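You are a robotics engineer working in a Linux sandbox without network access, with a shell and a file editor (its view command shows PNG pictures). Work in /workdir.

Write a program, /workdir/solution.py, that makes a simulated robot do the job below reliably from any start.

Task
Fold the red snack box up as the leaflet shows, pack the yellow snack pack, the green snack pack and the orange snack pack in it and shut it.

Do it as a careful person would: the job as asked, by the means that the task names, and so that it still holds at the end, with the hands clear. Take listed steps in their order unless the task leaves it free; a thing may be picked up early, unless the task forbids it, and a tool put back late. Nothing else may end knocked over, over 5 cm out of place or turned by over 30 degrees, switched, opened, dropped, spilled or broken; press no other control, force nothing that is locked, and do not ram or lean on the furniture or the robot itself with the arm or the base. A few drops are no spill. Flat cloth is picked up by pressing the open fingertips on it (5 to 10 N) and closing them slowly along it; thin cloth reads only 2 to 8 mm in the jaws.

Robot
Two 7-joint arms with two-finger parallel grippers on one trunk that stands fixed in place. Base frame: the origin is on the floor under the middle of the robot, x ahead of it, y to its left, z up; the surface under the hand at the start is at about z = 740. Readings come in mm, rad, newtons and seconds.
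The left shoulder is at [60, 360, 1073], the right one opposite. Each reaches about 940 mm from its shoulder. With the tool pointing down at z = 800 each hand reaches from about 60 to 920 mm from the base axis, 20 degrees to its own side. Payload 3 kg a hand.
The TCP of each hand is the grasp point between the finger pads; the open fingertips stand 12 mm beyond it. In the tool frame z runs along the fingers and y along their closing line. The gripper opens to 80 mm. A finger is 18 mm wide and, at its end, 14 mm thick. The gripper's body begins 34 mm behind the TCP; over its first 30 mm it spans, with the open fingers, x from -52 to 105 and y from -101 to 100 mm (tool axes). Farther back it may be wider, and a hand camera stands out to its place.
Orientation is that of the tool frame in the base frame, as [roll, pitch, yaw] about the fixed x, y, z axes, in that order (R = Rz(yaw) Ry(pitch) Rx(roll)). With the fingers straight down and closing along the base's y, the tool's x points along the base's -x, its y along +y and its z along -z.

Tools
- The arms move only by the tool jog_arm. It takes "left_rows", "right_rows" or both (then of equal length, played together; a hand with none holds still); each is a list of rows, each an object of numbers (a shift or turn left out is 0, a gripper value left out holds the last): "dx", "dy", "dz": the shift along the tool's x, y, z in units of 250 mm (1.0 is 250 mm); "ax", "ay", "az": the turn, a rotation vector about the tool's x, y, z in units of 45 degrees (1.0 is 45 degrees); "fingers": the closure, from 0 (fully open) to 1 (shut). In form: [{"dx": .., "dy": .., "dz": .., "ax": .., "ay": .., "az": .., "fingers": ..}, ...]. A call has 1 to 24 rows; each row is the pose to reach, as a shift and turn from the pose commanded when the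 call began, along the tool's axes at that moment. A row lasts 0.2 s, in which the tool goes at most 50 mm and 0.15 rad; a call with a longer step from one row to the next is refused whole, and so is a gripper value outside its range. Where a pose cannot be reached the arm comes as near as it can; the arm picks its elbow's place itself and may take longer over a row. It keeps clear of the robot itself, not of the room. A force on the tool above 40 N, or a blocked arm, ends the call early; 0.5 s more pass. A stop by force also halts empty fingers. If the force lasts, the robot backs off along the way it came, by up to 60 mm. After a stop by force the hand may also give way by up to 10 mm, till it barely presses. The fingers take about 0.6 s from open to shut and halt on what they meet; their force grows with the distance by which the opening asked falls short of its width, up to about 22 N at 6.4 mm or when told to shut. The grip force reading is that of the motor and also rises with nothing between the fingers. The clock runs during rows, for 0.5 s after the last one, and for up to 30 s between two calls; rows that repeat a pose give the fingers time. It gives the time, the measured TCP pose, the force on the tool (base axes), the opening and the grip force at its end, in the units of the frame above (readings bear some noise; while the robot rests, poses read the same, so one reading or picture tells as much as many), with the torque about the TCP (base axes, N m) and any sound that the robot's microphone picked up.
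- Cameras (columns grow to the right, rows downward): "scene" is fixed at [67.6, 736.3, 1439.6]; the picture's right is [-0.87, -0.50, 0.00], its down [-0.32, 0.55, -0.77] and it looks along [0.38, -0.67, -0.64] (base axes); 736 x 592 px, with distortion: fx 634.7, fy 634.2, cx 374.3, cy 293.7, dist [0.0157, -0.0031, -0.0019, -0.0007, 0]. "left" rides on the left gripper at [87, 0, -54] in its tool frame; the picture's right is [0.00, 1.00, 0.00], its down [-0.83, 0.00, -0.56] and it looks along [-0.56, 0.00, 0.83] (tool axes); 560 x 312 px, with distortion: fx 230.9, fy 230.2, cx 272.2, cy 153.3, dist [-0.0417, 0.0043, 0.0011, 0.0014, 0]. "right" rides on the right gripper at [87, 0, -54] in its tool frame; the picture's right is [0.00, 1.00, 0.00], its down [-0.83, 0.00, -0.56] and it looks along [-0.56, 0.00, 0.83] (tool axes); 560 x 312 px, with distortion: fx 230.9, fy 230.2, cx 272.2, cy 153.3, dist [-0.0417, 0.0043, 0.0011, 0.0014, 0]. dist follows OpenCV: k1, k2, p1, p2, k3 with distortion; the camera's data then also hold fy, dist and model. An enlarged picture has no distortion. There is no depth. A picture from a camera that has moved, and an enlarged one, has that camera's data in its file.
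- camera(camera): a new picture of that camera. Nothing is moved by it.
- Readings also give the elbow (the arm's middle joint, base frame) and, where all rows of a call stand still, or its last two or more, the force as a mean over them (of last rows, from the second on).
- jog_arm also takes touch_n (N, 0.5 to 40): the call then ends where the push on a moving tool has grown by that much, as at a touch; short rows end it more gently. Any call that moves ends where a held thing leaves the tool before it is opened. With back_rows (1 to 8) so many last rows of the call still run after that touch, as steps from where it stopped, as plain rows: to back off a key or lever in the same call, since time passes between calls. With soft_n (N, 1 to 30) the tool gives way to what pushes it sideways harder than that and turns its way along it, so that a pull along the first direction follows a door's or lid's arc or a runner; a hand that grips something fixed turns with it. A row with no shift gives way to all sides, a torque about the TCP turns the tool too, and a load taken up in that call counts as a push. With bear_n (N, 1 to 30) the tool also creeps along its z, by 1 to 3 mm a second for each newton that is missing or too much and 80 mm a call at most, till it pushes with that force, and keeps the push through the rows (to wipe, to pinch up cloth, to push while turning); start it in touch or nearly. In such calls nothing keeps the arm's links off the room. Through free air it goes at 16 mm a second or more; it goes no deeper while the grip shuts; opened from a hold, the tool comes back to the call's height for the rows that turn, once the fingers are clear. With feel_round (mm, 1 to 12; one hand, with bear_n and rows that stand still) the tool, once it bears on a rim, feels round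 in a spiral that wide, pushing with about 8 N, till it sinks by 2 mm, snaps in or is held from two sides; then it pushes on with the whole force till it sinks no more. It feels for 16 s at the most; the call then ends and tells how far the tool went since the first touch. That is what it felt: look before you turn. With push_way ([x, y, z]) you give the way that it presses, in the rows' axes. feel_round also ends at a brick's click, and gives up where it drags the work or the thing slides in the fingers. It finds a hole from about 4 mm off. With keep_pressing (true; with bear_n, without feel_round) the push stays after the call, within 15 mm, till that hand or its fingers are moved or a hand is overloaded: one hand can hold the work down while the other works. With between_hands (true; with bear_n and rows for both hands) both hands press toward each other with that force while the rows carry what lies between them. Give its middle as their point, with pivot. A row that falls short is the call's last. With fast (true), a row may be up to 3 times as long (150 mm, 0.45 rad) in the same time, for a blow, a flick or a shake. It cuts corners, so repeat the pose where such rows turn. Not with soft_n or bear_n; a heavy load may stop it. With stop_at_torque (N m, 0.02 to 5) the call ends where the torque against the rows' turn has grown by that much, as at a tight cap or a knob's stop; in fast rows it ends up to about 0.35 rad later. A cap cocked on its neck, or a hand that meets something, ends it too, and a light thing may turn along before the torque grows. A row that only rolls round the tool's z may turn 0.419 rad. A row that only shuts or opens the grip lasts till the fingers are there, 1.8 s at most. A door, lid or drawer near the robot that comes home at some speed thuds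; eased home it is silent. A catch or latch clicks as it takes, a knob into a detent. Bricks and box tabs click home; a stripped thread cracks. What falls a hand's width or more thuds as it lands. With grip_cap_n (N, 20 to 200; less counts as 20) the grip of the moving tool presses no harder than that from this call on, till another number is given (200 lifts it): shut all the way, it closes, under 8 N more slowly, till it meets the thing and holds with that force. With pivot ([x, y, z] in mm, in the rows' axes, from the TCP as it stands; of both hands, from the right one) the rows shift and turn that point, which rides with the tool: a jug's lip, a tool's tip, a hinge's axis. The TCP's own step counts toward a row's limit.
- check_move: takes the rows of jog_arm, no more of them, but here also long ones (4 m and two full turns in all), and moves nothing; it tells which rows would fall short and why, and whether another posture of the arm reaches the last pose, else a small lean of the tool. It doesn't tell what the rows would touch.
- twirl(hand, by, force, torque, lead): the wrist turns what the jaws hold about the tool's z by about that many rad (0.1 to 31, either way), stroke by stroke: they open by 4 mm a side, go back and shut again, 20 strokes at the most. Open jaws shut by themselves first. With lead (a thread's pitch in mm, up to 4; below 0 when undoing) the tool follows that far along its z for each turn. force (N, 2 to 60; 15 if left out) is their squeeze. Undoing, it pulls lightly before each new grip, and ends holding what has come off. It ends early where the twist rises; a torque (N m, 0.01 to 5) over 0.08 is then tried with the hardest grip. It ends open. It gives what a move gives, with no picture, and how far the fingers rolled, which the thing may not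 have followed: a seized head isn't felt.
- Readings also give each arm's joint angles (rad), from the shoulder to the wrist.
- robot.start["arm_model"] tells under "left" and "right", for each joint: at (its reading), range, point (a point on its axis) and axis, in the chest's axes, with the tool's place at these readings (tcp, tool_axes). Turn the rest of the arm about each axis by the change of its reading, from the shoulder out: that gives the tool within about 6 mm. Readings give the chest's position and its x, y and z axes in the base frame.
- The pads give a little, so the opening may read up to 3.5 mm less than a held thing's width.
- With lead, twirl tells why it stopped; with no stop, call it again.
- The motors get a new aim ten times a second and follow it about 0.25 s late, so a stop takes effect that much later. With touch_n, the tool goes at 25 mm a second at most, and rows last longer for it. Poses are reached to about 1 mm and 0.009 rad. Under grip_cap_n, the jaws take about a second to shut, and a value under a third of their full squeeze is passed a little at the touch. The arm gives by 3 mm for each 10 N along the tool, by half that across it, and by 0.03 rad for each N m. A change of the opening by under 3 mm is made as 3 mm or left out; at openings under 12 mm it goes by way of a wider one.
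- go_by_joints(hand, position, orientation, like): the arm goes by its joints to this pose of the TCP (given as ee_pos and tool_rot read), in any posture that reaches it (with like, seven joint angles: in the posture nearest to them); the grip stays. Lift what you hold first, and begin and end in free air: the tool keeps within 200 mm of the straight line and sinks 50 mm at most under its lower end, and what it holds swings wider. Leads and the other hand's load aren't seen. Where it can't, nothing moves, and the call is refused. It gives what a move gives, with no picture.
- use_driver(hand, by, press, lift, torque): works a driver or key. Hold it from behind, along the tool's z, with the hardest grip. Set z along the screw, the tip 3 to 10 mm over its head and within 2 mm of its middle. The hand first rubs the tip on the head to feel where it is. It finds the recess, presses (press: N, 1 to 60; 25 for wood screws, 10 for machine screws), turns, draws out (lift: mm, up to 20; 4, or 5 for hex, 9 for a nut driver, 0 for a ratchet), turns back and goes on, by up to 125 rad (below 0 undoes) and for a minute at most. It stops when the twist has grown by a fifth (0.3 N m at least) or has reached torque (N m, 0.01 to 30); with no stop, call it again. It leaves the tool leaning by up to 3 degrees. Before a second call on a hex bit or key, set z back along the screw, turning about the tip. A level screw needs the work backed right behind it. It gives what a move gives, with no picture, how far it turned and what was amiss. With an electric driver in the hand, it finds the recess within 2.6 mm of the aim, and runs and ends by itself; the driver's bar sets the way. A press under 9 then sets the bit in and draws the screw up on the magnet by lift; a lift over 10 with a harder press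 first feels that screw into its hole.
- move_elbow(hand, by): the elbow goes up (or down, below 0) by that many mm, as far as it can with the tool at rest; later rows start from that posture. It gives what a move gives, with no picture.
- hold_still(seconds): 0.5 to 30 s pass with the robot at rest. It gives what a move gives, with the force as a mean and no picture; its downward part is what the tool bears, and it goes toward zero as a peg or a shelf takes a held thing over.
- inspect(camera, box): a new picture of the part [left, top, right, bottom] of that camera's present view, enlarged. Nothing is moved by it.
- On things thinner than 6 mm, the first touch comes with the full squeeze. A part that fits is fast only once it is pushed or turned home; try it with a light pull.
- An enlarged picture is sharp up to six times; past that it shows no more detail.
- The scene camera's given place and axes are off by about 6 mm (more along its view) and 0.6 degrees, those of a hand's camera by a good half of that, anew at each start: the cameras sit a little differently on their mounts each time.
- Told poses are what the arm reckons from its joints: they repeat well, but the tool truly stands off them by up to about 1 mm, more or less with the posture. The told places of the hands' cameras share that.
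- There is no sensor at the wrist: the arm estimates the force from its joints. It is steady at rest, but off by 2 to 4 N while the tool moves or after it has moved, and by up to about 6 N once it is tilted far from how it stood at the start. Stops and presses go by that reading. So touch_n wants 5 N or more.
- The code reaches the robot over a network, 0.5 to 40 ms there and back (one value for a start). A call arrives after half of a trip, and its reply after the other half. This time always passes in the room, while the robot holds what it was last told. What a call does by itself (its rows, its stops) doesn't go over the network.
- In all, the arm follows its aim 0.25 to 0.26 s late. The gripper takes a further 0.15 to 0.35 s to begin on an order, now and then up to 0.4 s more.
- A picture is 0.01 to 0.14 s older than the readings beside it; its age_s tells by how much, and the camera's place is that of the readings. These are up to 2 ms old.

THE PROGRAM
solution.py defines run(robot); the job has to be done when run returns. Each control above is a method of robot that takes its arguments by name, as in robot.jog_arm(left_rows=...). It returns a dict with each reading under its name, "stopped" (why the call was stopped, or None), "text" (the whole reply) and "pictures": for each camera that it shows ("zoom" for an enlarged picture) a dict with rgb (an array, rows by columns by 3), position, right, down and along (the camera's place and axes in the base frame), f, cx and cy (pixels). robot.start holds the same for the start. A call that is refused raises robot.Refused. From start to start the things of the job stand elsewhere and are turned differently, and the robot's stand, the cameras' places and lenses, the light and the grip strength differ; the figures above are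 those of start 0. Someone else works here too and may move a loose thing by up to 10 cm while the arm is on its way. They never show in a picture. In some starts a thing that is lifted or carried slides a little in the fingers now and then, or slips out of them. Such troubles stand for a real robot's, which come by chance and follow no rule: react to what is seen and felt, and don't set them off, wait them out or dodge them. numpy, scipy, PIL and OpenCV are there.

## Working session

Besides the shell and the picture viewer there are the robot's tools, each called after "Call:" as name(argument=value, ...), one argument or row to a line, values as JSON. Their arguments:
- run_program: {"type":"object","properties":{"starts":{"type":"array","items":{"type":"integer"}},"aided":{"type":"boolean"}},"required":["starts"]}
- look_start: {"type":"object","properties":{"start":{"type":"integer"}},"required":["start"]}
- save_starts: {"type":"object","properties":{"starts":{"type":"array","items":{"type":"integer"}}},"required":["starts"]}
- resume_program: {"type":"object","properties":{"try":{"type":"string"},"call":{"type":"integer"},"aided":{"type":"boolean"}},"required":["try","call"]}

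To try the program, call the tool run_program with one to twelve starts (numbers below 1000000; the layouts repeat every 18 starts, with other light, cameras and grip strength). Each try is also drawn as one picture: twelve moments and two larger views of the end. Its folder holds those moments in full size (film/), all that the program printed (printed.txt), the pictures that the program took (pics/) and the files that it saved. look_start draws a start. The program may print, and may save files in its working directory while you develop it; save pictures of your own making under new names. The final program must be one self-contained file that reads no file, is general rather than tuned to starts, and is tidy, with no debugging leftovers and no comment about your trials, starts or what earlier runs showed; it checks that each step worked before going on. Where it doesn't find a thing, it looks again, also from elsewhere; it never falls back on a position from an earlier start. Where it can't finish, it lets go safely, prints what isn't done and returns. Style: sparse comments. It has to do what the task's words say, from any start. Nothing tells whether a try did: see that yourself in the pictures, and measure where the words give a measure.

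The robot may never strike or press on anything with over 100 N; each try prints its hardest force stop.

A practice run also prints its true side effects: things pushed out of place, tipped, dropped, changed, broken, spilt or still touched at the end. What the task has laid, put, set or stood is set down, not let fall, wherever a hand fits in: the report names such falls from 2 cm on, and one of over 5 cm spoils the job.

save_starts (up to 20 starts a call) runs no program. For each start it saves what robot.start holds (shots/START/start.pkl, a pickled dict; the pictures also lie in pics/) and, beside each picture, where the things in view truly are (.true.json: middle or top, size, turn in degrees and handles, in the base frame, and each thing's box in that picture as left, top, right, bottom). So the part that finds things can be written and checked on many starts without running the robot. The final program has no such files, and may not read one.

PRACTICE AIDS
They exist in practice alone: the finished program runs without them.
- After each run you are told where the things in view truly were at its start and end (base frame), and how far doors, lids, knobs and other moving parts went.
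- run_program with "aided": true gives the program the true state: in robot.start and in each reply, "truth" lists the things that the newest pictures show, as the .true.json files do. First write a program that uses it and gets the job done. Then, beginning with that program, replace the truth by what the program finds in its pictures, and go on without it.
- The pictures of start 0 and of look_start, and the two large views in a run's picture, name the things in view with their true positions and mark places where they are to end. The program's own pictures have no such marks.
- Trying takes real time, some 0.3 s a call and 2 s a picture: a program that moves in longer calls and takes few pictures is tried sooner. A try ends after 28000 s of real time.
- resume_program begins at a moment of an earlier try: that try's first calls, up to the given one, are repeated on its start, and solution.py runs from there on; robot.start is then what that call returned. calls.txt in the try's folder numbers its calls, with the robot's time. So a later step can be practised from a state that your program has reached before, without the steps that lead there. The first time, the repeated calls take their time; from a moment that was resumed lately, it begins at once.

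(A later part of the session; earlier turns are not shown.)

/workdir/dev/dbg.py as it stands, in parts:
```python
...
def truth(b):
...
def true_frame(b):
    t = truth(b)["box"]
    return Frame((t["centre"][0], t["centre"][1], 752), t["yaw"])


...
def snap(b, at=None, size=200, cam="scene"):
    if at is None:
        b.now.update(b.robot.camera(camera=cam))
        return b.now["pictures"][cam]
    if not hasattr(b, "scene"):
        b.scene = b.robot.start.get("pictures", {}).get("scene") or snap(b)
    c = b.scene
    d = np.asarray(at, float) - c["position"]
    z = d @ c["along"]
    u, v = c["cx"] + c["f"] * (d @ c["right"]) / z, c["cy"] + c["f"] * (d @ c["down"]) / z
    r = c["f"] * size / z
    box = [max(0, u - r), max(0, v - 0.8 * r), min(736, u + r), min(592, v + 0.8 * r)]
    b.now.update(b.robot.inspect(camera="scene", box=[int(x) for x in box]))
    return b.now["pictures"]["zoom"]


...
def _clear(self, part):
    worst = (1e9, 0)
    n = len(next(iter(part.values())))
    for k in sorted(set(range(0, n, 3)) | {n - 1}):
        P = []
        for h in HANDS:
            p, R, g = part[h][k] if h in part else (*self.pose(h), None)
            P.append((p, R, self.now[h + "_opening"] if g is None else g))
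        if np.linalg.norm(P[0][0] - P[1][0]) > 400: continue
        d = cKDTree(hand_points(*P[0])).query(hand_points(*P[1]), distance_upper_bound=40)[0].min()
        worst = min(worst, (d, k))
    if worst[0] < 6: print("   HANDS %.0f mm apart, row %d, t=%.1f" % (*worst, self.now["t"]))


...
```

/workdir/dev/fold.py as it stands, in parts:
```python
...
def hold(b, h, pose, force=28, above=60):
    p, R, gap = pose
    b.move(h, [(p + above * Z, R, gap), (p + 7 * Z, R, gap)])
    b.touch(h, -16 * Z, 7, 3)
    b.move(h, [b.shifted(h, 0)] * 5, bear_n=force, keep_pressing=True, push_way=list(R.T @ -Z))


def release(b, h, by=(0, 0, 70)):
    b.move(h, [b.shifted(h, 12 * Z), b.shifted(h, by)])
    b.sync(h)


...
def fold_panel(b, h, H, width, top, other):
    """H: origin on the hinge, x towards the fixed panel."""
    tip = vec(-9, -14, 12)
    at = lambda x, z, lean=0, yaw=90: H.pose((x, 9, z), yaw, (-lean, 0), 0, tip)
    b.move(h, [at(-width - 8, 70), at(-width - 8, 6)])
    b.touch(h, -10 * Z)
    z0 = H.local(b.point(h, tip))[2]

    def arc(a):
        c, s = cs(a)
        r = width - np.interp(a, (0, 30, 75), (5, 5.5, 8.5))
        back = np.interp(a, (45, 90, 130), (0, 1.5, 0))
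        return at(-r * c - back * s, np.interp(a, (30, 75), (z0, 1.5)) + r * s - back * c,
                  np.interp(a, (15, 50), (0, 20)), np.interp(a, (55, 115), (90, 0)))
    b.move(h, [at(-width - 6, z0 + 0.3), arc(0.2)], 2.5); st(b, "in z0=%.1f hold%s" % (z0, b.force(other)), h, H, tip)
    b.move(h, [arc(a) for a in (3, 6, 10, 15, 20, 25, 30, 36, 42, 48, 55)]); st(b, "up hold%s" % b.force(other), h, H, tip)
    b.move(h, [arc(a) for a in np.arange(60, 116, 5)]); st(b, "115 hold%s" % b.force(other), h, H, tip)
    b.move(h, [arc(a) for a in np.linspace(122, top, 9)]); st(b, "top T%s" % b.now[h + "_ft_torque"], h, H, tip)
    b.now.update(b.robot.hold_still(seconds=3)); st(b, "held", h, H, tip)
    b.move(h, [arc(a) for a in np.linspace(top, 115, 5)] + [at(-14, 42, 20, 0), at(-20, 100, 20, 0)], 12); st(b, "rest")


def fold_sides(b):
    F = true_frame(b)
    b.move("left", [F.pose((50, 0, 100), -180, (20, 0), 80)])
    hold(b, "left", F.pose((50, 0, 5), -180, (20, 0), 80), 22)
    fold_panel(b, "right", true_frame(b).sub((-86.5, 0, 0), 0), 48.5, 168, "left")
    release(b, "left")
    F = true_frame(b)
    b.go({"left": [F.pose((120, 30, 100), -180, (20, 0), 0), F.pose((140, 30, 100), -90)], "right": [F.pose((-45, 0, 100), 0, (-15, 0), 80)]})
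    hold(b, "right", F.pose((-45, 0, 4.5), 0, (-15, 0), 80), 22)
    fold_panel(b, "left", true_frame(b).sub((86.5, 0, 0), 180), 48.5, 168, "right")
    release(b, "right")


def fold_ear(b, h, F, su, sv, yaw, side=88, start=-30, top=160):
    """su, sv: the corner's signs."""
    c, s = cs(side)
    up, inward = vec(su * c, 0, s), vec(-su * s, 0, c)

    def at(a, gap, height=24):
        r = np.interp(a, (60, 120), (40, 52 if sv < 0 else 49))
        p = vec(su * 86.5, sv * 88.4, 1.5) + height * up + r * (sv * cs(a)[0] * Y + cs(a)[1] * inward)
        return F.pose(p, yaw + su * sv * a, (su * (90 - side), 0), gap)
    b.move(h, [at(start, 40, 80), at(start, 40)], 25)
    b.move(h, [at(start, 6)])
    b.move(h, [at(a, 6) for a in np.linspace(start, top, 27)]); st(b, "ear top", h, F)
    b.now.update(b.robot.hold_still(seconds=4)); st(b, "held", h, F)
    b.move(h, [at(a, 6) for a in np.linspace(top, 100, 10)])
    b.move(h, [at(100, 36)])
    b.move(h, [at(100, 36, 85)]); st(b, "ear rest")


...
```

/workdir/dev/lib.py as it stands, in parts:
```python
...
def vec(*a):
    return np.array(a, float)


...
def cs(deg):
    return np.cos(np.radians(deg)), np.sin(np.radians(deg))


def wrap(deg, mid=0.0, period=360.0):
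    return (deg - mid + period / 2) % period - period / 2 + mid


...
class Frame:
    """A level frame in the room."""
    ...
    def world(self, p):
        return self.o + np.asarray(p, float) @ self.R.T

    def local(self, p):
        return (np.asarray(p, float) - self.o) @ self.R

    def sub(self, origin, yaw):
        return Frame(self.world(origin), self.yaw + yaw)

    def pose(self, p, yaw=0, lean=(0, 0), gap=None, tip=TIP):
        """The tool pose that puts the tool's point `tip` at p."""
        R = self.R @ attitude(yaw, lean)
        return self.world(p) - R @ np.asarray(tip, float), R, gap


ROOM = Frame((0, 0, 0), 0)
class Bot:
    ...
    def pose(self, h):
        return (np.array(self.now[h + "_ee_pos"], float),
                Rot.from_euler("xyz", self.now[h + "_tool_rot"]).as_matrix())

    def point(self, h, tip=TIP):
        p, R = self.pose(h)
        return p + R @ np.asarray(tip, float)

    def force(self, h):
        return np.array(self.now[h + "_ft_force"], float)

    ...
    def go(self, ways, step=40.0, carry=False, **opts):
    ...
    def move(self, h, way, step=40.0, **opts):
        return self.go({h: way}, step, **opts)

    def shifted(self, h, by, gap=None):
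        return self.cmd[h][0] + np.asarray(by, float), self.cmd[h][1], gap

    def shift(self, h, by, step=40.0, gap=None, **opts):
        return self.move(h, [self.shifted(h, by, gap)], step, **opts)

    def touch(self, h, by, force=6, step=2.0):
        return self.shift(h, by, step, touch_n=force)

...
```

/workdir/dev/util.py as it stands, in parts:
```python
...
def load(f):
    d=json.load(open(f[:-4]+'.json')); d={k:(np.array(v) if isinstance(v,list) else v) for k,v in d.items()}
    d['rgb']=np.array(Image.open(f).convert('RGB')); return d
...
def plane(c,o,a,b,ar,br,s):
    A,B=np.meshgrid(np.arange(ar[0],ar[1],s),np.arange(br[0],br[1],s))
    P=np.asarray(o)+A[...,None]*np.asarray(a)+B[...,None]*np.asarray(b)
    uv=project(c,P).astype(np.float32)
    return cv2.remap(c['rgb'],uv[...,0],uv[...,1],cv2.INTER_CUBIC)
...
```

View /workdir/runs/037_start4/film.png

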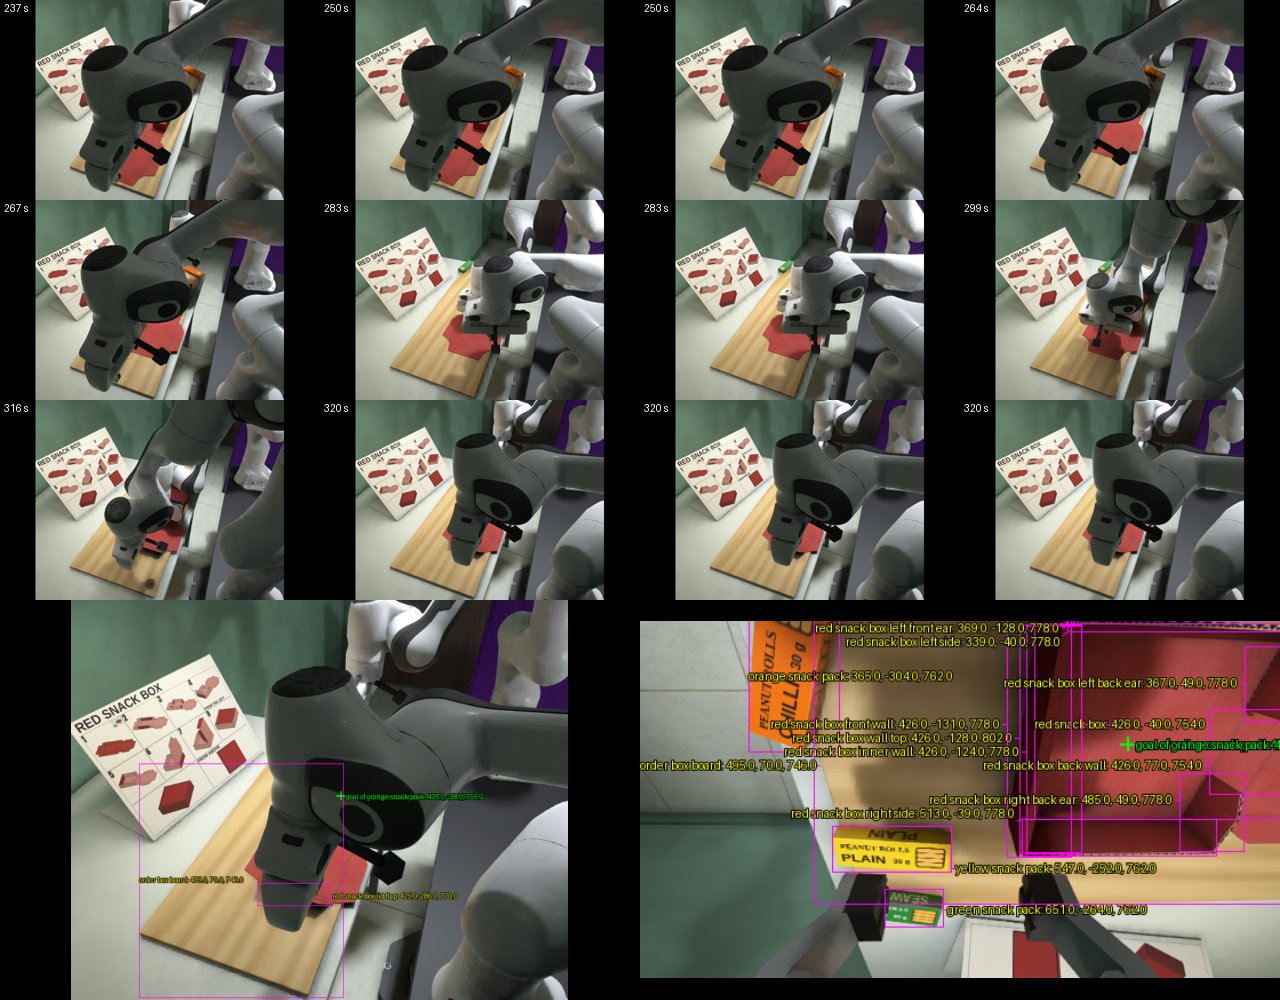

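```bash
cd /workdir/dev
cat > fake.py <<'E'
"""Kinematic stand-in for the robot: reports reach, joint margins and arm-arm clearance."""
import pickle, numpy as np
from scipy.spatial.transform import Rotation as Rot
from scipy.spatial import cKDTree
ST = pickle.load(open('/workdir/shots/4/start.pkl', 'rb'))
CH = np.array([0, 0, 1073.])

def rot(a, t):
    K = np.array([[0, -a[2], a[1]], [a[2], 0, -a[0]], [-a[1], a[0], 0]])
    return np.eye(3) + np.sin(t) * K + (1 - np.cos(t)) * K @ K

def seg(a, b, r, s=12):
    n = max(2, int(np.linalg.norm(b - a) / s))
    return np.c_[a + np.linspace(0, 1, n)[:, None] * (b - a), np.full(n, r)]

def boxp(x, y, z, s=10):
    g = [np.linspace(a, c, max(2, int((c - a) / s) + 1)) for a, c in (x, y, z)]
    P = np.stack(np.meshgrid(*g, indexing="ij"), -1)
    m = np.ones(P.shape[:3], bool); m[1:-1, 1:-1, 1:-1] = False
    return P[m]
BODY = np.vstack([boxp((-28, 28), (-101, 101), (-100, -34)), boxp((-52, -30), (-25, 25), (-100, -34)), boxp((30, 115), (-22, 22), (-90, -48))])

class Arm:
    def __init__(s, h):
        m = ST['arm_model'][h]; s.h = h
        s.at = np.array(m['at']); s.rng = np.array(m['range']); s.P = np.array(m['point']) + CH
        s.A = np.array(m['axis']); s.A /= np.linalg.norm(s.A, axis=1)[:, None]
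        s.tcp = np.array(m['tcp']) + CH; s.R0 = np.array(m['tool_axes']).T
        s.q = s.at.copy(); P, A = s.P, s.A
        s.caps = [(2, seg(P[1], P[1] + A[2] * 250, 62)), (3, seg(P[3] - 60 * A[3], P[3] + 60 * A[3], 60)),
                  (4, seg(P[4] - A[4] * 330, P[4] - A[4] * 200, 60)), (4, seg(P[4] - A[4] * 200 + 75 * A[5], P[4] - A[4] * 30 + 90 * A[5], 35)),
                  (5, seg(P[5] - 10 * A[5], P[5] + 80 * A[5], 50)), (5, seg(P[5], P[6] - 107 * A[6], 48)), (5, seg(P[6] - 145 * A[6], P[6] - 10 * A[6], 46))]
    def fk(s, q):
        R, t = np.eye(3), np.zeros(3); T = []; ax = []; pt = []
        for i in range(7):
            a, p = R @ s.A[i], R @ s.P[i] + t
            Ri = rot(a, q[i] - s.at[i]); R, t = Ri @ R, Ri @ (t - p) + p
            T.append((R, t)); ax.append(a); pt.append(p)
        return R @ s.tcp + t, R @ s.R0, np.array(ax), np.array(pt), T
    def swing(s, pt):
        ax = pt[4] - pt[0]; ax /= np.linalg.norm(ax); r = pt[3] - pt[0]; r = r - ax * (r @ ax); up = np.array([0, 0, 1.]) - ax * ax[2]
        return np.arctan2(np.cross(up, r) @ ax, up @ r) * (-1 if s.h == 'left' else 1)
    def ik(s, p, R, sw=0.1):
        q = s.q
        for it in range(25):
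            tp, tR, ax, pt, _ = s.fk(q)
            e = np.r_[(p - tp) / 300, Rot.from_matrix(R @ tR.T).as_rotvec(), 0.1 * (sw - s.swing(pt))]
            if np.abs(e).max() < 2e-3: break
            J = np.vstack([np.cross(ax, tp - pt).T / 300, ax.T, np.zeros(7)])
            s0 = s.swing(pt)
            for j in range(3):
                Rj = rot(ax[j], 1e-3); J[6, j] = 0.1 * (s.swing(np.vstack([pt[:1], (pt[1:] - pt[0]) @ Rj.T + pt[0]])) - s0) / 1e-3
            dq = J.T @ np.linalg.solve(J @ J.T + 1e-4 * np.eye(7), e)
            q = np.clip(q + dq / max(1, np.abs(dq).max() / 0.3), *s.rng.T)
        s.q = q
        s.err = np.linalg.norm(s.fk(q)[0] - p) + 100 * np.linalg.norm(Rot.from_matrix(R @ s.fk(q)[1].T).as_rotvec())
    def spheres(s, gap):
        p, R, ax, pt, T = s.fk(s.q)
        out = [np.c_[c[:, :3] @ T[i][0].T + T[i][1], c[:, 3]] for i, c in s.caps]
        f = [boxp((-9, 9), sorted((k * gap / 2, k * (gap / 2 + w))), z) for k in (-1, 1) for w, z in ((14, (-8, 12)), (25, (-34, -20)))]
        return np.vstack(out), p + np.vstack([BODY] + f) @ R.T

def clearance(a, b):
    (Sa, Ha), (Sb, Hb) = a, b
    d = {'arms': (np.linalg.norm(Sa[:, None, :3] - Sb[None, :, :3], axis=2) - Sa[:, None, 3] - Sb[None, :, 3]).min()}
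    ta, tb = cKDTree(Ha), cKDTree(Hb)
    d['Larm-Rhand'] = (tb.query(Sa[:, :3])[0] - Sa[:, 3]).min(); d['Rarm-Lhand'] = (ta.query(Sb[:, :3])[0] - Sb[:, 3]).min()
    d['hands'] = ta.query(Hb, distance_upper_bound=60)[0].min()
    return d

class Fake:
    class Refused(Exception): pass
    def __init__(s, sw=0.1):
        s.arm = {h: Arm(h) for h in ('left', 'right')}; s.sw = sw; s.t = 0; s.log = {}; s.tag = ''
        s.cmd = {h: a.fk(a.q)[:2] for h, a in s.arm.items()}; s.gap = {h: 80. for h in s.arm}
        for a in s.arm.values(): a.err = 0
        s.start = s.read()
    def read(s):
        r = {'stopped': None, 'text': 't: ', 't': s.t, 'pictures': {}}
        for h, a in s.arm.items():
            r.update({h + '_ee_pos': s.cmd[h][0], h + '_tool_rot': Rot.from_matrix(s.cmd[h][1]).as_euler('xyz'), h + '_ft_force': [0, 0, 0], h + '_ft_torque': [0, 0, 0],
                      h + '_opening': s.gap[h], h + '_grasp_force': 0, h + '_elbow': a.fk(a.q)[3][3], h + '_joint angles': a.q})
        return r
    def note(s):
        L = s.log.setdefault(s.tag, {})
        d = clearance(*[s.arm[h].spheres(s.gap[h]) for h in s.arm])
        for h, a in s.arm.items():
            m = np.degrees(np.minimum(a.q - a.rng[:, 0], a.rng[:, 1] - a.q))
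            d['%s q%d' % (h[0].upper(), m.argmin() + 1)] = m.min(); d[h[0].upper() + ' miss'] = -a.err
            d[h[0].upper() + ' reach'] = 719 - np.linalg.norm(a.fk(a.q)[3][4] - a.P[0])
        for k, v in d.items(): L[k] = min(L.get(k, 1e9), v)
    def jog_arm(s, left_rows=None, right_rows=None, **o):
        rows = {h: r for h, r in (('left', left_rows), ('right', right_rows)) if r}
        n = len(next(iter(rows.values()))); base = dict(s.cmd)
        if 'touch_n' in o: n = max(1, int(n * 0.55))
        for k in range(n):
            for h, r in rows.items():
                g = lambda *ks: np.array([r[k].get(x, 0) for x in ks])
                p0, R0 = base[h]
                s.cmd[h] = p0 + R0 @ g('dx', 'dy', 'dz') * 250, R0 @ Rot.from_rotvec(g('ax', 'ay', 'az') * np.pi / 4).as_matrix()
                if 'fingers' in r[k]: s.gap[h] = 80 * (1 - r[k]['fingers'])
                if k % 2 == 0 or k == n - 1: s.arm[h].ik(*s.cmd[h], s.sw)
            if k % 2 == 0 or k == n - 1: s.note()
        s.t += 0.2 * n + 0.5
        return s.read()
    def hold_still(s, seconds): s.t += seconds; return s.read()
    def report(s, title):
        out = []
        for tag, L in s.log.items():
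            lim = lambda k: -3 if 'miss' in k else 8 if k == 'hands' else 10 if ' q' in k else 12 if 'reach' in k else 25
            bad = ['%s %.0f' % (k, v) for k, v in L.items() if v < lim(k)]
            if bad and tag: out.append('[%s: %s]' % (tag, ', '.join(bad)))
        print(title, ' '.join(out) or 'ok')
E
python3 - <<'E'
s=open('/workdir/dev/fold.py').read()
a=s.index('def fold_sides(b):'); c=s.index('def fold_ear(')
s=s[:a]+'''def fold_pair(b, F, v, hinge, width):
    tag(b, "go near")
    b.go({"left": [F.pose((hinge - 37, v, 110), -180, (20, 0), 80)], "right": [F.pose((-hinge - width - 30, v - 60, 110), 90, gap=0)]})
    hold(b, "left", F.pose((hinge - 37, v, 5), -180, (20, 0), 80), 22)
    tag(b, "near")
    fold_panel(b, "right", F.sub((-hinge, v, 0), 0), width, 168, "left")
    tag(b, "go far")
    release(b, "left")
    b.go({"left": [F.pose((120, v + 30, 100), -180, (20, 0), 0), F.pose((140, v + 30, 100), -90)], "right": [F.pose((41 - hinge, v, 100), 0, (-15, 0), 80)]})
    hold(b, "right", F.pose((41 - hinge, v, 4.5), 0, (-15, 0), 80), 22)
    tag(b, "far")
    fold_panel(b, "left", F.sub((hinge, v, 0), 180), width, 168, "right")
    release(b, "right")


'''+s[c:]
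open('/workdir/dev/fold.py','w').write(s)
open('/workdir/dev/dbg.py','a').write('''

def tag(b, name):
    pass
''')
E
cat > k1.py <<'E'
import sys; from fake import *
from multiprocessing import Pool
for f in ('lib.py','fold.py'): exec(open(f).read())
def st(*a): pass
def tag(b,n): b.robot.tag=n
def job(a):
    x,y=a
    r=Fake(); b=Bot(r); F=Frame((x,y,752),0)
    fold_pair(b,F,0,86.5,48.5); r.report('%d %d'%a)
if __name__=='__main__':
    for a in [(462,82)]+[(x,y) for x in (365,450,566) for y in (80,180,280,340)]: job(a)
E
nproc; time python3 k1.py
```

```text
2
462 82 [go near: Rarm-Lhand 20, L miss -305, R miss -171, L q1 0, R q1 0] [near: L q1 0, L miss -302, R q1 0, R miss -474] [go far: L q1 0, L miss -303, R q1 0, R miss -459] [far: L q1 0, L miss -334, R q1 0, R miss -459]
365 80 [go near: L miss -295, R q4 7, L q1 0] [near: L q1 0, L miss -295, R q1 0, R miss -450] [go far: L q1 0, L miss -282, R q1 0, R miss -417] [far: L q1 0, L miss -315, R q1 0, R miss -417]
365 180 [go near: L miss -178, R miss -310, R q1 0, L q1 0] [near: L q1 0, L miss -178, R q1 0, R miss -579] [go far: L q1 0, L miss -165, R q1 0, R miss -541] [far: L q1 0, L miss -198, R q1 0, R miss -541]
365 280 [go near: L miss -64, R miss -464, R q1 0, L q1 0] [near: L q1 0, L miss -64, R q1 0, R miss -707] [go far: L q1 0, L miss -49, R q1 0, R miss -660] [far: L q1 0, L miss -84, R q1 0, R miss -660]
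365 340 [go near: R miss -557, R q1 0, L q1 1] [near: L q1 1, R q1 0, R miss -789] [go far: L q1 2, R q1 0, R miss -730] [far: L q3 0, L miss -20, R q1 0, R miss -730, L q1 0]
450 80 [go near: L miss -306, R miss -100, L q1 0, R q1 0] [near: L q1 0, L miss -305, R q1 0, R miss -466] [go far: L q1 0, L miss -306, R q1 0, R miss -451] [far: L q1 0, L miss -335, R q1 0, R miss -451]
450 180 [go near: Rarm-Lhand 25, L miss -192, R miss -323, R q1 0, L q1 0] [near: L q1 0, L miss -190, R q1 0, R miss -589] [go far: L q1 0, L miss -192, R q1 0, R miss -572] [far: L q1 0, L miss -224, R q1 0, R miss -572]
450 280 [go near: L miss -82, R miss -486, R q1 0, L q1 0] [near: L q1 0, L miss -77, R q1 0, R miss -719] [go far: L q1 0, L miss -78, R q1 0, R miss -689] [far: L q1 0, L miss -116, R q1 0, R miss -689]
450 340 [go near: L miss -15, R miss -575, R q1 0, L q1 0] [near: L q1 0, L miss -11, R q1 0, R miss -797] [go far: L q1 0, L miss -12, R q1 0, R miss -758, L q3 0] [far: L q3 1, L miss -51, R q1 0, R miss -758, L q1 0]
566 80 [go near: L miss -316, L q1 0] [near: L q1 0, L miss -309] [go far: L q1 0, L miss -312] [far: L q1 0, L miss -349]
566 180 [go near: L miss -215, R miss -393, R q1 0, L q1 0] [near: L q1 0, L miss -199, R q1 0, R miss -637] [go far: L q1 0, L miss -203, R q1 0, R miss -621] [far: L q1 0, L miss -242, R q1 0, R miss -620]
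566 280 [go near: L miss -115, R miss -536, R q1 0, L q1 0] [near: L q1 0, L miss -92, R q1 0, R miss -752] [go far: L q1 0, L miss -95, R q1 0, R miss -738] [far: L q1 0, L miss -137, R q1 0, R miss -738]
566 340 [go near: L miss -55, R miss -617, R q1 0, L q1 0] [near: L q1 0, L miss -32, R q1 0, R miss -826] [go far: L q1 0, L miss -32, R q1 0, R miss -805] [far: L q1 0, L miss -75, R q1 0, R miss -805]
real	0m24.161s
user	0m23.944s
sys	0m0.063s
```

```bash
cd /workdir/dev; python3 - <<'E'
s=open('fake.py').read()
s=s.replace("0.1 * (sw - s.swing(pt))]","0.1 * (sw * (-1 if s.h == 'right' else 1) - q[2])]")
a=s.index("            s0 = s.swing(pt)"); c=s.index("            dq = J.T")
s=s[:a]+"            J[6, 2] = 0.1\n"+s[c:]
s=s.replace("def __init__(s, sw=0.1):","def __init__(s, sw=0.0):")
open('fake.py','w').write(s)
E
time python3 k1.py
```

```text
462 82 [go near: Larm-Rhand 16, Rarm-Lhand 20] [near: Larm-Rhand 25] [far: Larm-Rhand 16]
365 80 [go near: R q4 7] [near: Larm-Rhand 25, R q7 3] [far: Larm-Rhand 16]
365 180 [near: Larm-Rhand 24] [far: Larm-Rhand 15]
365 280 [near: arms 11, Larm-Rhand 23] [go far: arms 11, Larm-Rhand 14] [far: Larm-Rhand 15]
365 340 [go near: Larm-Rhand -13] [near: arms -4, Larm-Rhand 20] [go far: arms -7, Larm-Rhand 2] [far: Larm-Rhand 15]
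450 80 [go near: Larm-Rhand 21] [near: Larm-Rhand 25] [far: Larm-Rhand 16]
450 180 [go near: Larm-Rhand 17, Rarm-Lhand 9] [near: Larm-Rhand 24] [far: Larm-Rhand 15]
450 280 [go near: Larm-Rhand 9, Rarm-Lhand 16] [near: Larm-Rhand 24] [far: Larm-Rhand 15]
450 340 [go near: Larm-Rhand 2, Rarm-Lhand 21] [near: Larm-Rhand 23] [far: Larm-Rhand 15]
566 80 [go near: arms 24, Larm-Rhand -20, Rarm-Lhand -9] [near: Larm-Rhand 25] [far: Larm-Rhand 16]
566 180 [go near: arms -4, Larm-Rhand -38, Rarm-Lhand -23, hands 3] [near: Larm-Rhand 24] [far: Larm-Rhand 15]
566 280 [go near: arms -2, Larm-Rhand -23, Rarm-Lhand -27, hands 4] [near: Larm-Rhand 24] [far: Larm-Rhand 15]
566 340 [go near: arms 3, Larm-Rhand -24, Rarm-Lhand -3, hands 4] [near: R miss -72, R reach -0, R q4 0] [go far: R q4 0, R miss -72, R reach -0] [far: Larm-Rhand 24, R miss -17, R reach -0]
real	0m5.851s
user	0m5.936s
sys	0m0.048s
```

```bash
cd /workdir/dev
cat > lid.py <<'E'


def crease_flap(b, F):
    tag(b, "go flap")
    b.go({"left": [F.pose((20, 400, 120), 0, (12, 0), 0)], "right": [F.pose((-20, 150, 130), 90, gap=50)]})
    hold(b, "right", F.pose((0, 172, 3), 90, (0, -10), gap=50, tip=(9, 0, 12)), 22, above=90)
    tag(b, "flap")
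    h, H, width, tip = "left", F.sub((10, 313.8, 0), -90), 39.2, (-9, -14, 12)
    at = lambda x, z, k=0: H.pose((x, 0, z), 90, (-20 * k, 12), 0, tip)
    b.move(h, [at(-width - 8, 70), at(-width - 8, 6)])
    b.touch(h, -10 * Z)
    z0 = H.local(b.point(h, tip))[2]

    def arc(a):
        c, s = cs(a)
        r = width - np.interp(a, (0, 30, 75), (4, 5.5, 8.5))
        back = np.interp(a, (45, 90), (0, 1.5))
        return at(-r * c - back * s, np.interp(a, (30, 75), (z0, 1.5)) + r * s - back * c, np.interp(a, (15, 50), (0, 1)))
    b.move(h, [at(-width - 6, z0 + 0.3), arc(0.2)], 2.5); st(b, "in z0=%.1f" % z0, h, H, tip)
    b.move(h, [arc(a) for a in (3, 6, 10, 15, 20, 25, 30, 36, 42, 48, 55)] + [arc(a) for a in np.linspace(62, 118, 9)]); st(b, "top", h, H, tip)
    b.move(h, [arc(a) for a in np.linspace(110, 70, 5)] + [at(-36, 30, 1), at(-50, 70, 1)], 12); st(b, "rest")
    release(b, "right", (0, 0, 110))


def pinch_front(b, F):
    b.move("right", [F.pose((0, -88, 110), 0, gap=22), F.pose((0, -88, 60), 0, gap=22)])
    b.move("right", [F.pose((0, -88, 26), 0, gap=22)], 15)
    b.move("right", [b.shifted("right", 0, 0)] * 3)


def carry_box(b, G):
    b.move("right", [G.pose((0, -88, 26.3), 0)], 15)


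def free_front(b):
    b.move("right", [b.shifted("right", 0, 20)] * 3)
    b.shift("right", 40 * Z)


def on_lid(wall, lid, s, out=0.0):
    """(v, z) of the point s along the lid from its hinge and `out` off its middle plane."""
    c, n = cs(wall + lid)
    return vec(91.8, 1.5) + 49 * vec(*cs(wall)) + s * vec(c, n) + out * vec(n, -c)


def on_flap(wall, lid, flap, d):
    c, n = cs(wall + lid + flap)
    return on_lid(wall, lid, 173) + d * vec(c, n) + 1.5 * vec(n, -c)


def shut(b, F):
    tag(b, "raise")
    h = "left"
    A = lambda vz, lean, gap=0, side=10: F.pose((0, *vz), 0, (side, lean), gap, (-9, -gap / 2 - 14, 12))
    wall = lambda a: (a - min(a / 2, 11), min(a / 2, 11))
    b.move(h, [A((375, 90), 40), A((360, 22), 40)])
    b.move(h, [A(on_flap(0, 0, 55, 20) + (5, 0), 40), A(on_flap(0, 0, 74, 20), 40)], 4); st(b, "on flap", h, F)
    for angles in ((4, 8, 12, 16, 22, 28, 34, 40), (46, 52, 58, 64, 70, 76)):
        b.move(h, [A(on_flap(*wall(a), 72, 20), np.interp(a, (0, 40, 76), (40, 35, 35))) for a in angles]); st(b, "a=%d" % angles[-1], h, F)
    b.move(h, [A(on_lid(*wall(78), 176, 3), 35), A(on_lid(*wall(80), 155, 1.5), 35)], 8); st(b, "slid", h, F)
    b.move(h, [A(on_lid(*wall(a), 155, 1.5), 35) for a in (86, 92, 98)] + [A(on_lid(90, a, 155, 1.5), 35) for a in (14, 20)]); st(b, "20", h, F)
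    snap(b, F.world((0, 50, 100)), 200)
    b.move(h, [A(on_lid(90, a, s, 1.5), 38) for a, s in ((26, 145), (32, 130), (38, 112), (44, 95))], 15); st(b, "44", h, F)
    snap(b, F.world((0, 50, 100)), 200)
    tag(b, "handover")
    free_front(b); st(b, "free")
    b.move("right", [F.pose((0, -170, 90), 0, gap=0), F.pose((0, -170, 150), 90, (0, -10), 0)])
    B = lambda vz, lean, gap, side=0: F.pose((0, *vz), 0, (side, lean), gap, (0, -gap / 2, 12))
    b.move(h, [A(on_lid(90, 50, 80, 1.5), 38, 0, 5), A(on_lid(90, 56, 66, 1.5), 38, 0, 0)], 15); st(b, "56", h, F)

    def straddle(lid, slack):
        p = on_lid(90, lid, 46, 1.5)
        q = vec(94.2 + slack, 33)
        d = q - p
        lean = np.degrees(np.arctan2(-d[1], d[0]))
        return p, lean, np.hypot(*d)
    def pose(lid, slack):
        p, lean, gap = straddle(lid, slack)
        return F.pose((0, *p), 0, (0, lean), gap, (0, -gap / 2, 12))
    b.move(h, [pose(60, 10)], 8); st(b, "straddle 60", h, F)
    b.move(h, [pose(66, 1)], 4); st(b, "straddle 66", h, F)
    snap(b, F.world((0, 0, 60)), 180)
    tag(b, "tuck")
    C = lambda vz: F.pose((0, *vz), 90, (0, -10), 0, (-9, 0, 12))
    b.move("right", [C(on_flap(90, 66, 55, 21) + (-10, 30)), C(on_flap(90, 66, 55, 21) + (-3, 5))], 20)
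    b.move("right", [C(on_flap(90, 66, a, 21)) for a in np.linspace(58, 100, 8)]); st(b, "flap in", "right", F)
    snap(b, F.world((0, 0, 60)), 180)
    steps = np.linspace(68, 80, 7)
    b.go({"right": [C(on_flap(90, a, 100, 21)) for a in steps], "left": [pose(a, 1) for a in steps]}); st(b, "tucked", "right", F)
    b.move("right", [C(on_flap(90, 80, 100, 21) + (-14, 3)), C((-100, 105)), C((-50, 105))], 15); st(b, "off", "right", F)
    snap(b, F.world((0, 0, 60)), 180)
    b.move("right", [C(on_lid(90, a, 150, 1.5)) for a in np.linspace(77, 88, 8)]); st(b, "88", "right", F)
    b.touch("right", -12 * Z, 10); st(b, "home", "right", F)
    b.move(h, [b.shifted(h, F.R @ vec(0, 20, 15)), b.shifted(h, F.R @ vec(0, 120, 130))]); st(b, "left off")
    b.shift("right", 100 * Z); st(b, "right off")
E
cat > pack.py <<'E'


def stow(b, F, P, v, goal, offset=0):
    """P: the pack's frame on its top face, x along it."""
    h = "right"
    tag(b, "pick")
    yaw = wrap(P.yaw, 90, 180) - P.yaw
    at = lambda z, gap: P.pose((offset, 0, z), yaw, gap=gap)
    b.move(h, [at(90, 54), at(8, 54)])
    b.move(h, [at(-14, 54)], 6, touch_n=8)
    b.move(h, [at(-14, 38)] * 3); st(b, "grip %.1f %.0fN" % (b.now[h + "_opening"], b.now[h + "_grasp_force"]), h)
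    tag(b, "place")
    end = 180 * round((P.yaw + yaw) / 180)
    to = lambda v, z, gap=None: F.pose((offset * cs(end - yaw)[0], v, z), end, gap=gap)
    b.move(h, [at(90, None), to(v, 100), to(v, 16)], carry=True)
    b.move(h, [to(v, 6)], 2, touch_n=6); st(b, "set", h, F)
    b.move(h, [b.shifted(h, 0, 50)] * 3)
    if goal != v:
        push = lambda v, z: F.pose((0, v + 21 + 14, z), end, gap=0)
        b.move(h, [to(v, 60), push(v + 6, 60), push(v + 6, 10)], 20)
        b.move(h, [push(goal, 10), push(goal + 5, 10)], 8)
    b.shift(h, 100 * Z)
E
cat > e9.py <<'E'

def run(robot):
    b = Bot(robot)
    F = true_frame(b); T = truth(b)
    b.move("left", [ROOM.pose((470, 420, 1000), 0)])
    for n, v, goal in (("yellow", -34, -34), ("green", 26, 0), ("orange", 60, 44)):
        t = T[n]
        stow(b, F, Frame(vec(*t["centre"]) + 10 * Z, t["yaw"]), v, goal)
    snap(b, cam="right"); T = truth(b); print([(F.local(T[n]["centre"]), T[n]["yaw"]) for n in ("yellow", "green", "orange")]); F = true_frame(b)
    G = Frame((495 - 70, -80, 752), 0)
    pinch_front(b, F); carry_box(b, G); free_front(b); b.shift("right", 60 * Z); snap(b); st(b, "dragged")
    fold_pair(b, G, 205, 82, 39)
    crease_flap(b, G)
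    b.go({"right": [G.pose((0, -150, 150), 0)], "left": [G.pose((20, 450, 200), 0)]})
    snap(b, G.world((0, 150, 0)), 250); st(b, "end")
E
cat > k1.py <<'E'
import sys; from fake import *
for f in ('lib.py','fold.py','lid.py','pack.py'): exec(open(f).read())
def st(*a): pass
def snap(*a,**k): pass
def tag(b,n): b.robot.tag=n
for bx,by in ((495,70),(432,208),(445,220),(539,168),(636,160)):
    r=Fake(); b=Bot(r); G=Frame((bx-70,max(by-265,-80),752),0)
    b.go({"left":[ROOM.pose((470,420,1000),0)],"right":[G.pose((0,-88,120),0)]})
    fold_pair(b,G,205,82,39); crease_flap(b,G)
    tag(b,'drag3'); pinch_front(b,G); G=Frame((min(bx-5,max(bx-70,470)),G.o[1],752),0); carry_box(b,G); shut(b,G)
    r.report('%d %d'%(bx,by))
E
python3 k1.py
```

```text
495 70 [near: Larm-Rhand 24] [far: Larm-Rhand 16] [raise: arms 15, Larm-Rhand -42] [handover: Larm-Rhand -38]
432 208 [near: Larm-Rhand 24, R q7 9] [far: Larm-Rhand 16] [flap: L q4 10] [raise: arms 15, Larm-Rhand -42] [handover: Larm-Rhand -39]
445 220 [near: Larm-Rhand 24] [far: Larm-Rhand 16] [raise: arms 15, Larm-Rhand -42] [handover: Larm-Rhand -39]
539 168 [near: Larm-Rhand 24] [far: Larm-Rhand 16] [raise: arms 15, Larm-Rhand -42] [handover: Larm-Rhand -39]
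636 160 [near: Larm-Rhand 24] [far: Larm-Rhand 16] [raise: arms 15, Larm-Rhand -41] [handover: Larm-Rhand -38]
```

```bash
cd /workdir/dev && ls -la && cat build.sh
```

```text
total 120
drwxr-xr-x 2 agent agent 4096 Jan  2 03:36 .
drwxr-xr-x 8 agent agent 4096 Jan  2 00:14 ..
-rwxr-xr-x 1 agent agent   93 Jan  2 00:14 build.sh
-rw-r--r-- 1 agent agent 4849 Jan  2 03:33 dbg.py
-rw-r--r-- 1 agent agent  988 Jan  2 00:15 e1.py
-rw-r--r-- 1 agent agent 1582 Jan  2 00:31 e2.py
-rw-r--r-- 1 agent agent  199 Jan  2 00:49 e3.py
-rw-r--r-- 1 agent agent 2041 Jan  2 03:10 e4.py
-rw-r--r-- 1 agent agent  298 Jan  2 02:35 e5.py
-rw-r--r-- 1 agent agent 1289 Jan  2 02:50 e6.py
-rw-r--r-- 1 agent agent  199 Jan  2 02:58 e7.py
-rw-r--r-- 1 agent agent  606 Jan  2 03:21 e8.py
-rw-r--r-- 1 agent agent  785 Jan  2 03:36 e9.py
-rw-r--r-- 1 agent agent 6314 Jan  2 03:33 fake.py
-rw-r--r-- 1 agent agent 4526 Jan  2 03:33 fold.py
-rw-r--r-- 1 agent agent 4115 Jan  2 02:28 fold_t.py
-rw-r--r-- 1 agent agent  570 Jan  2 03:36 k1.py
-rw-r--r-- 1 agent agent 5106 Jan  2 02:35 lib.py
-rw-r--r-- 1 agent agent 4893 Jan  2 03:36 lid.py
-rw-r--r-- 1 agent agent  873 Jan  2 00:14 mont.py
-rw-r--r-- 1 agent agent  986 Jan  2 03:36 pack.py
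-rw-r--r-- 1 agent agent 1642 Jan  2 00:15 util.py
#!/bin/bash
cd /workdir/dev; cat "$@" > ../solution.py; python3 -m py_compile ../solution.py
```

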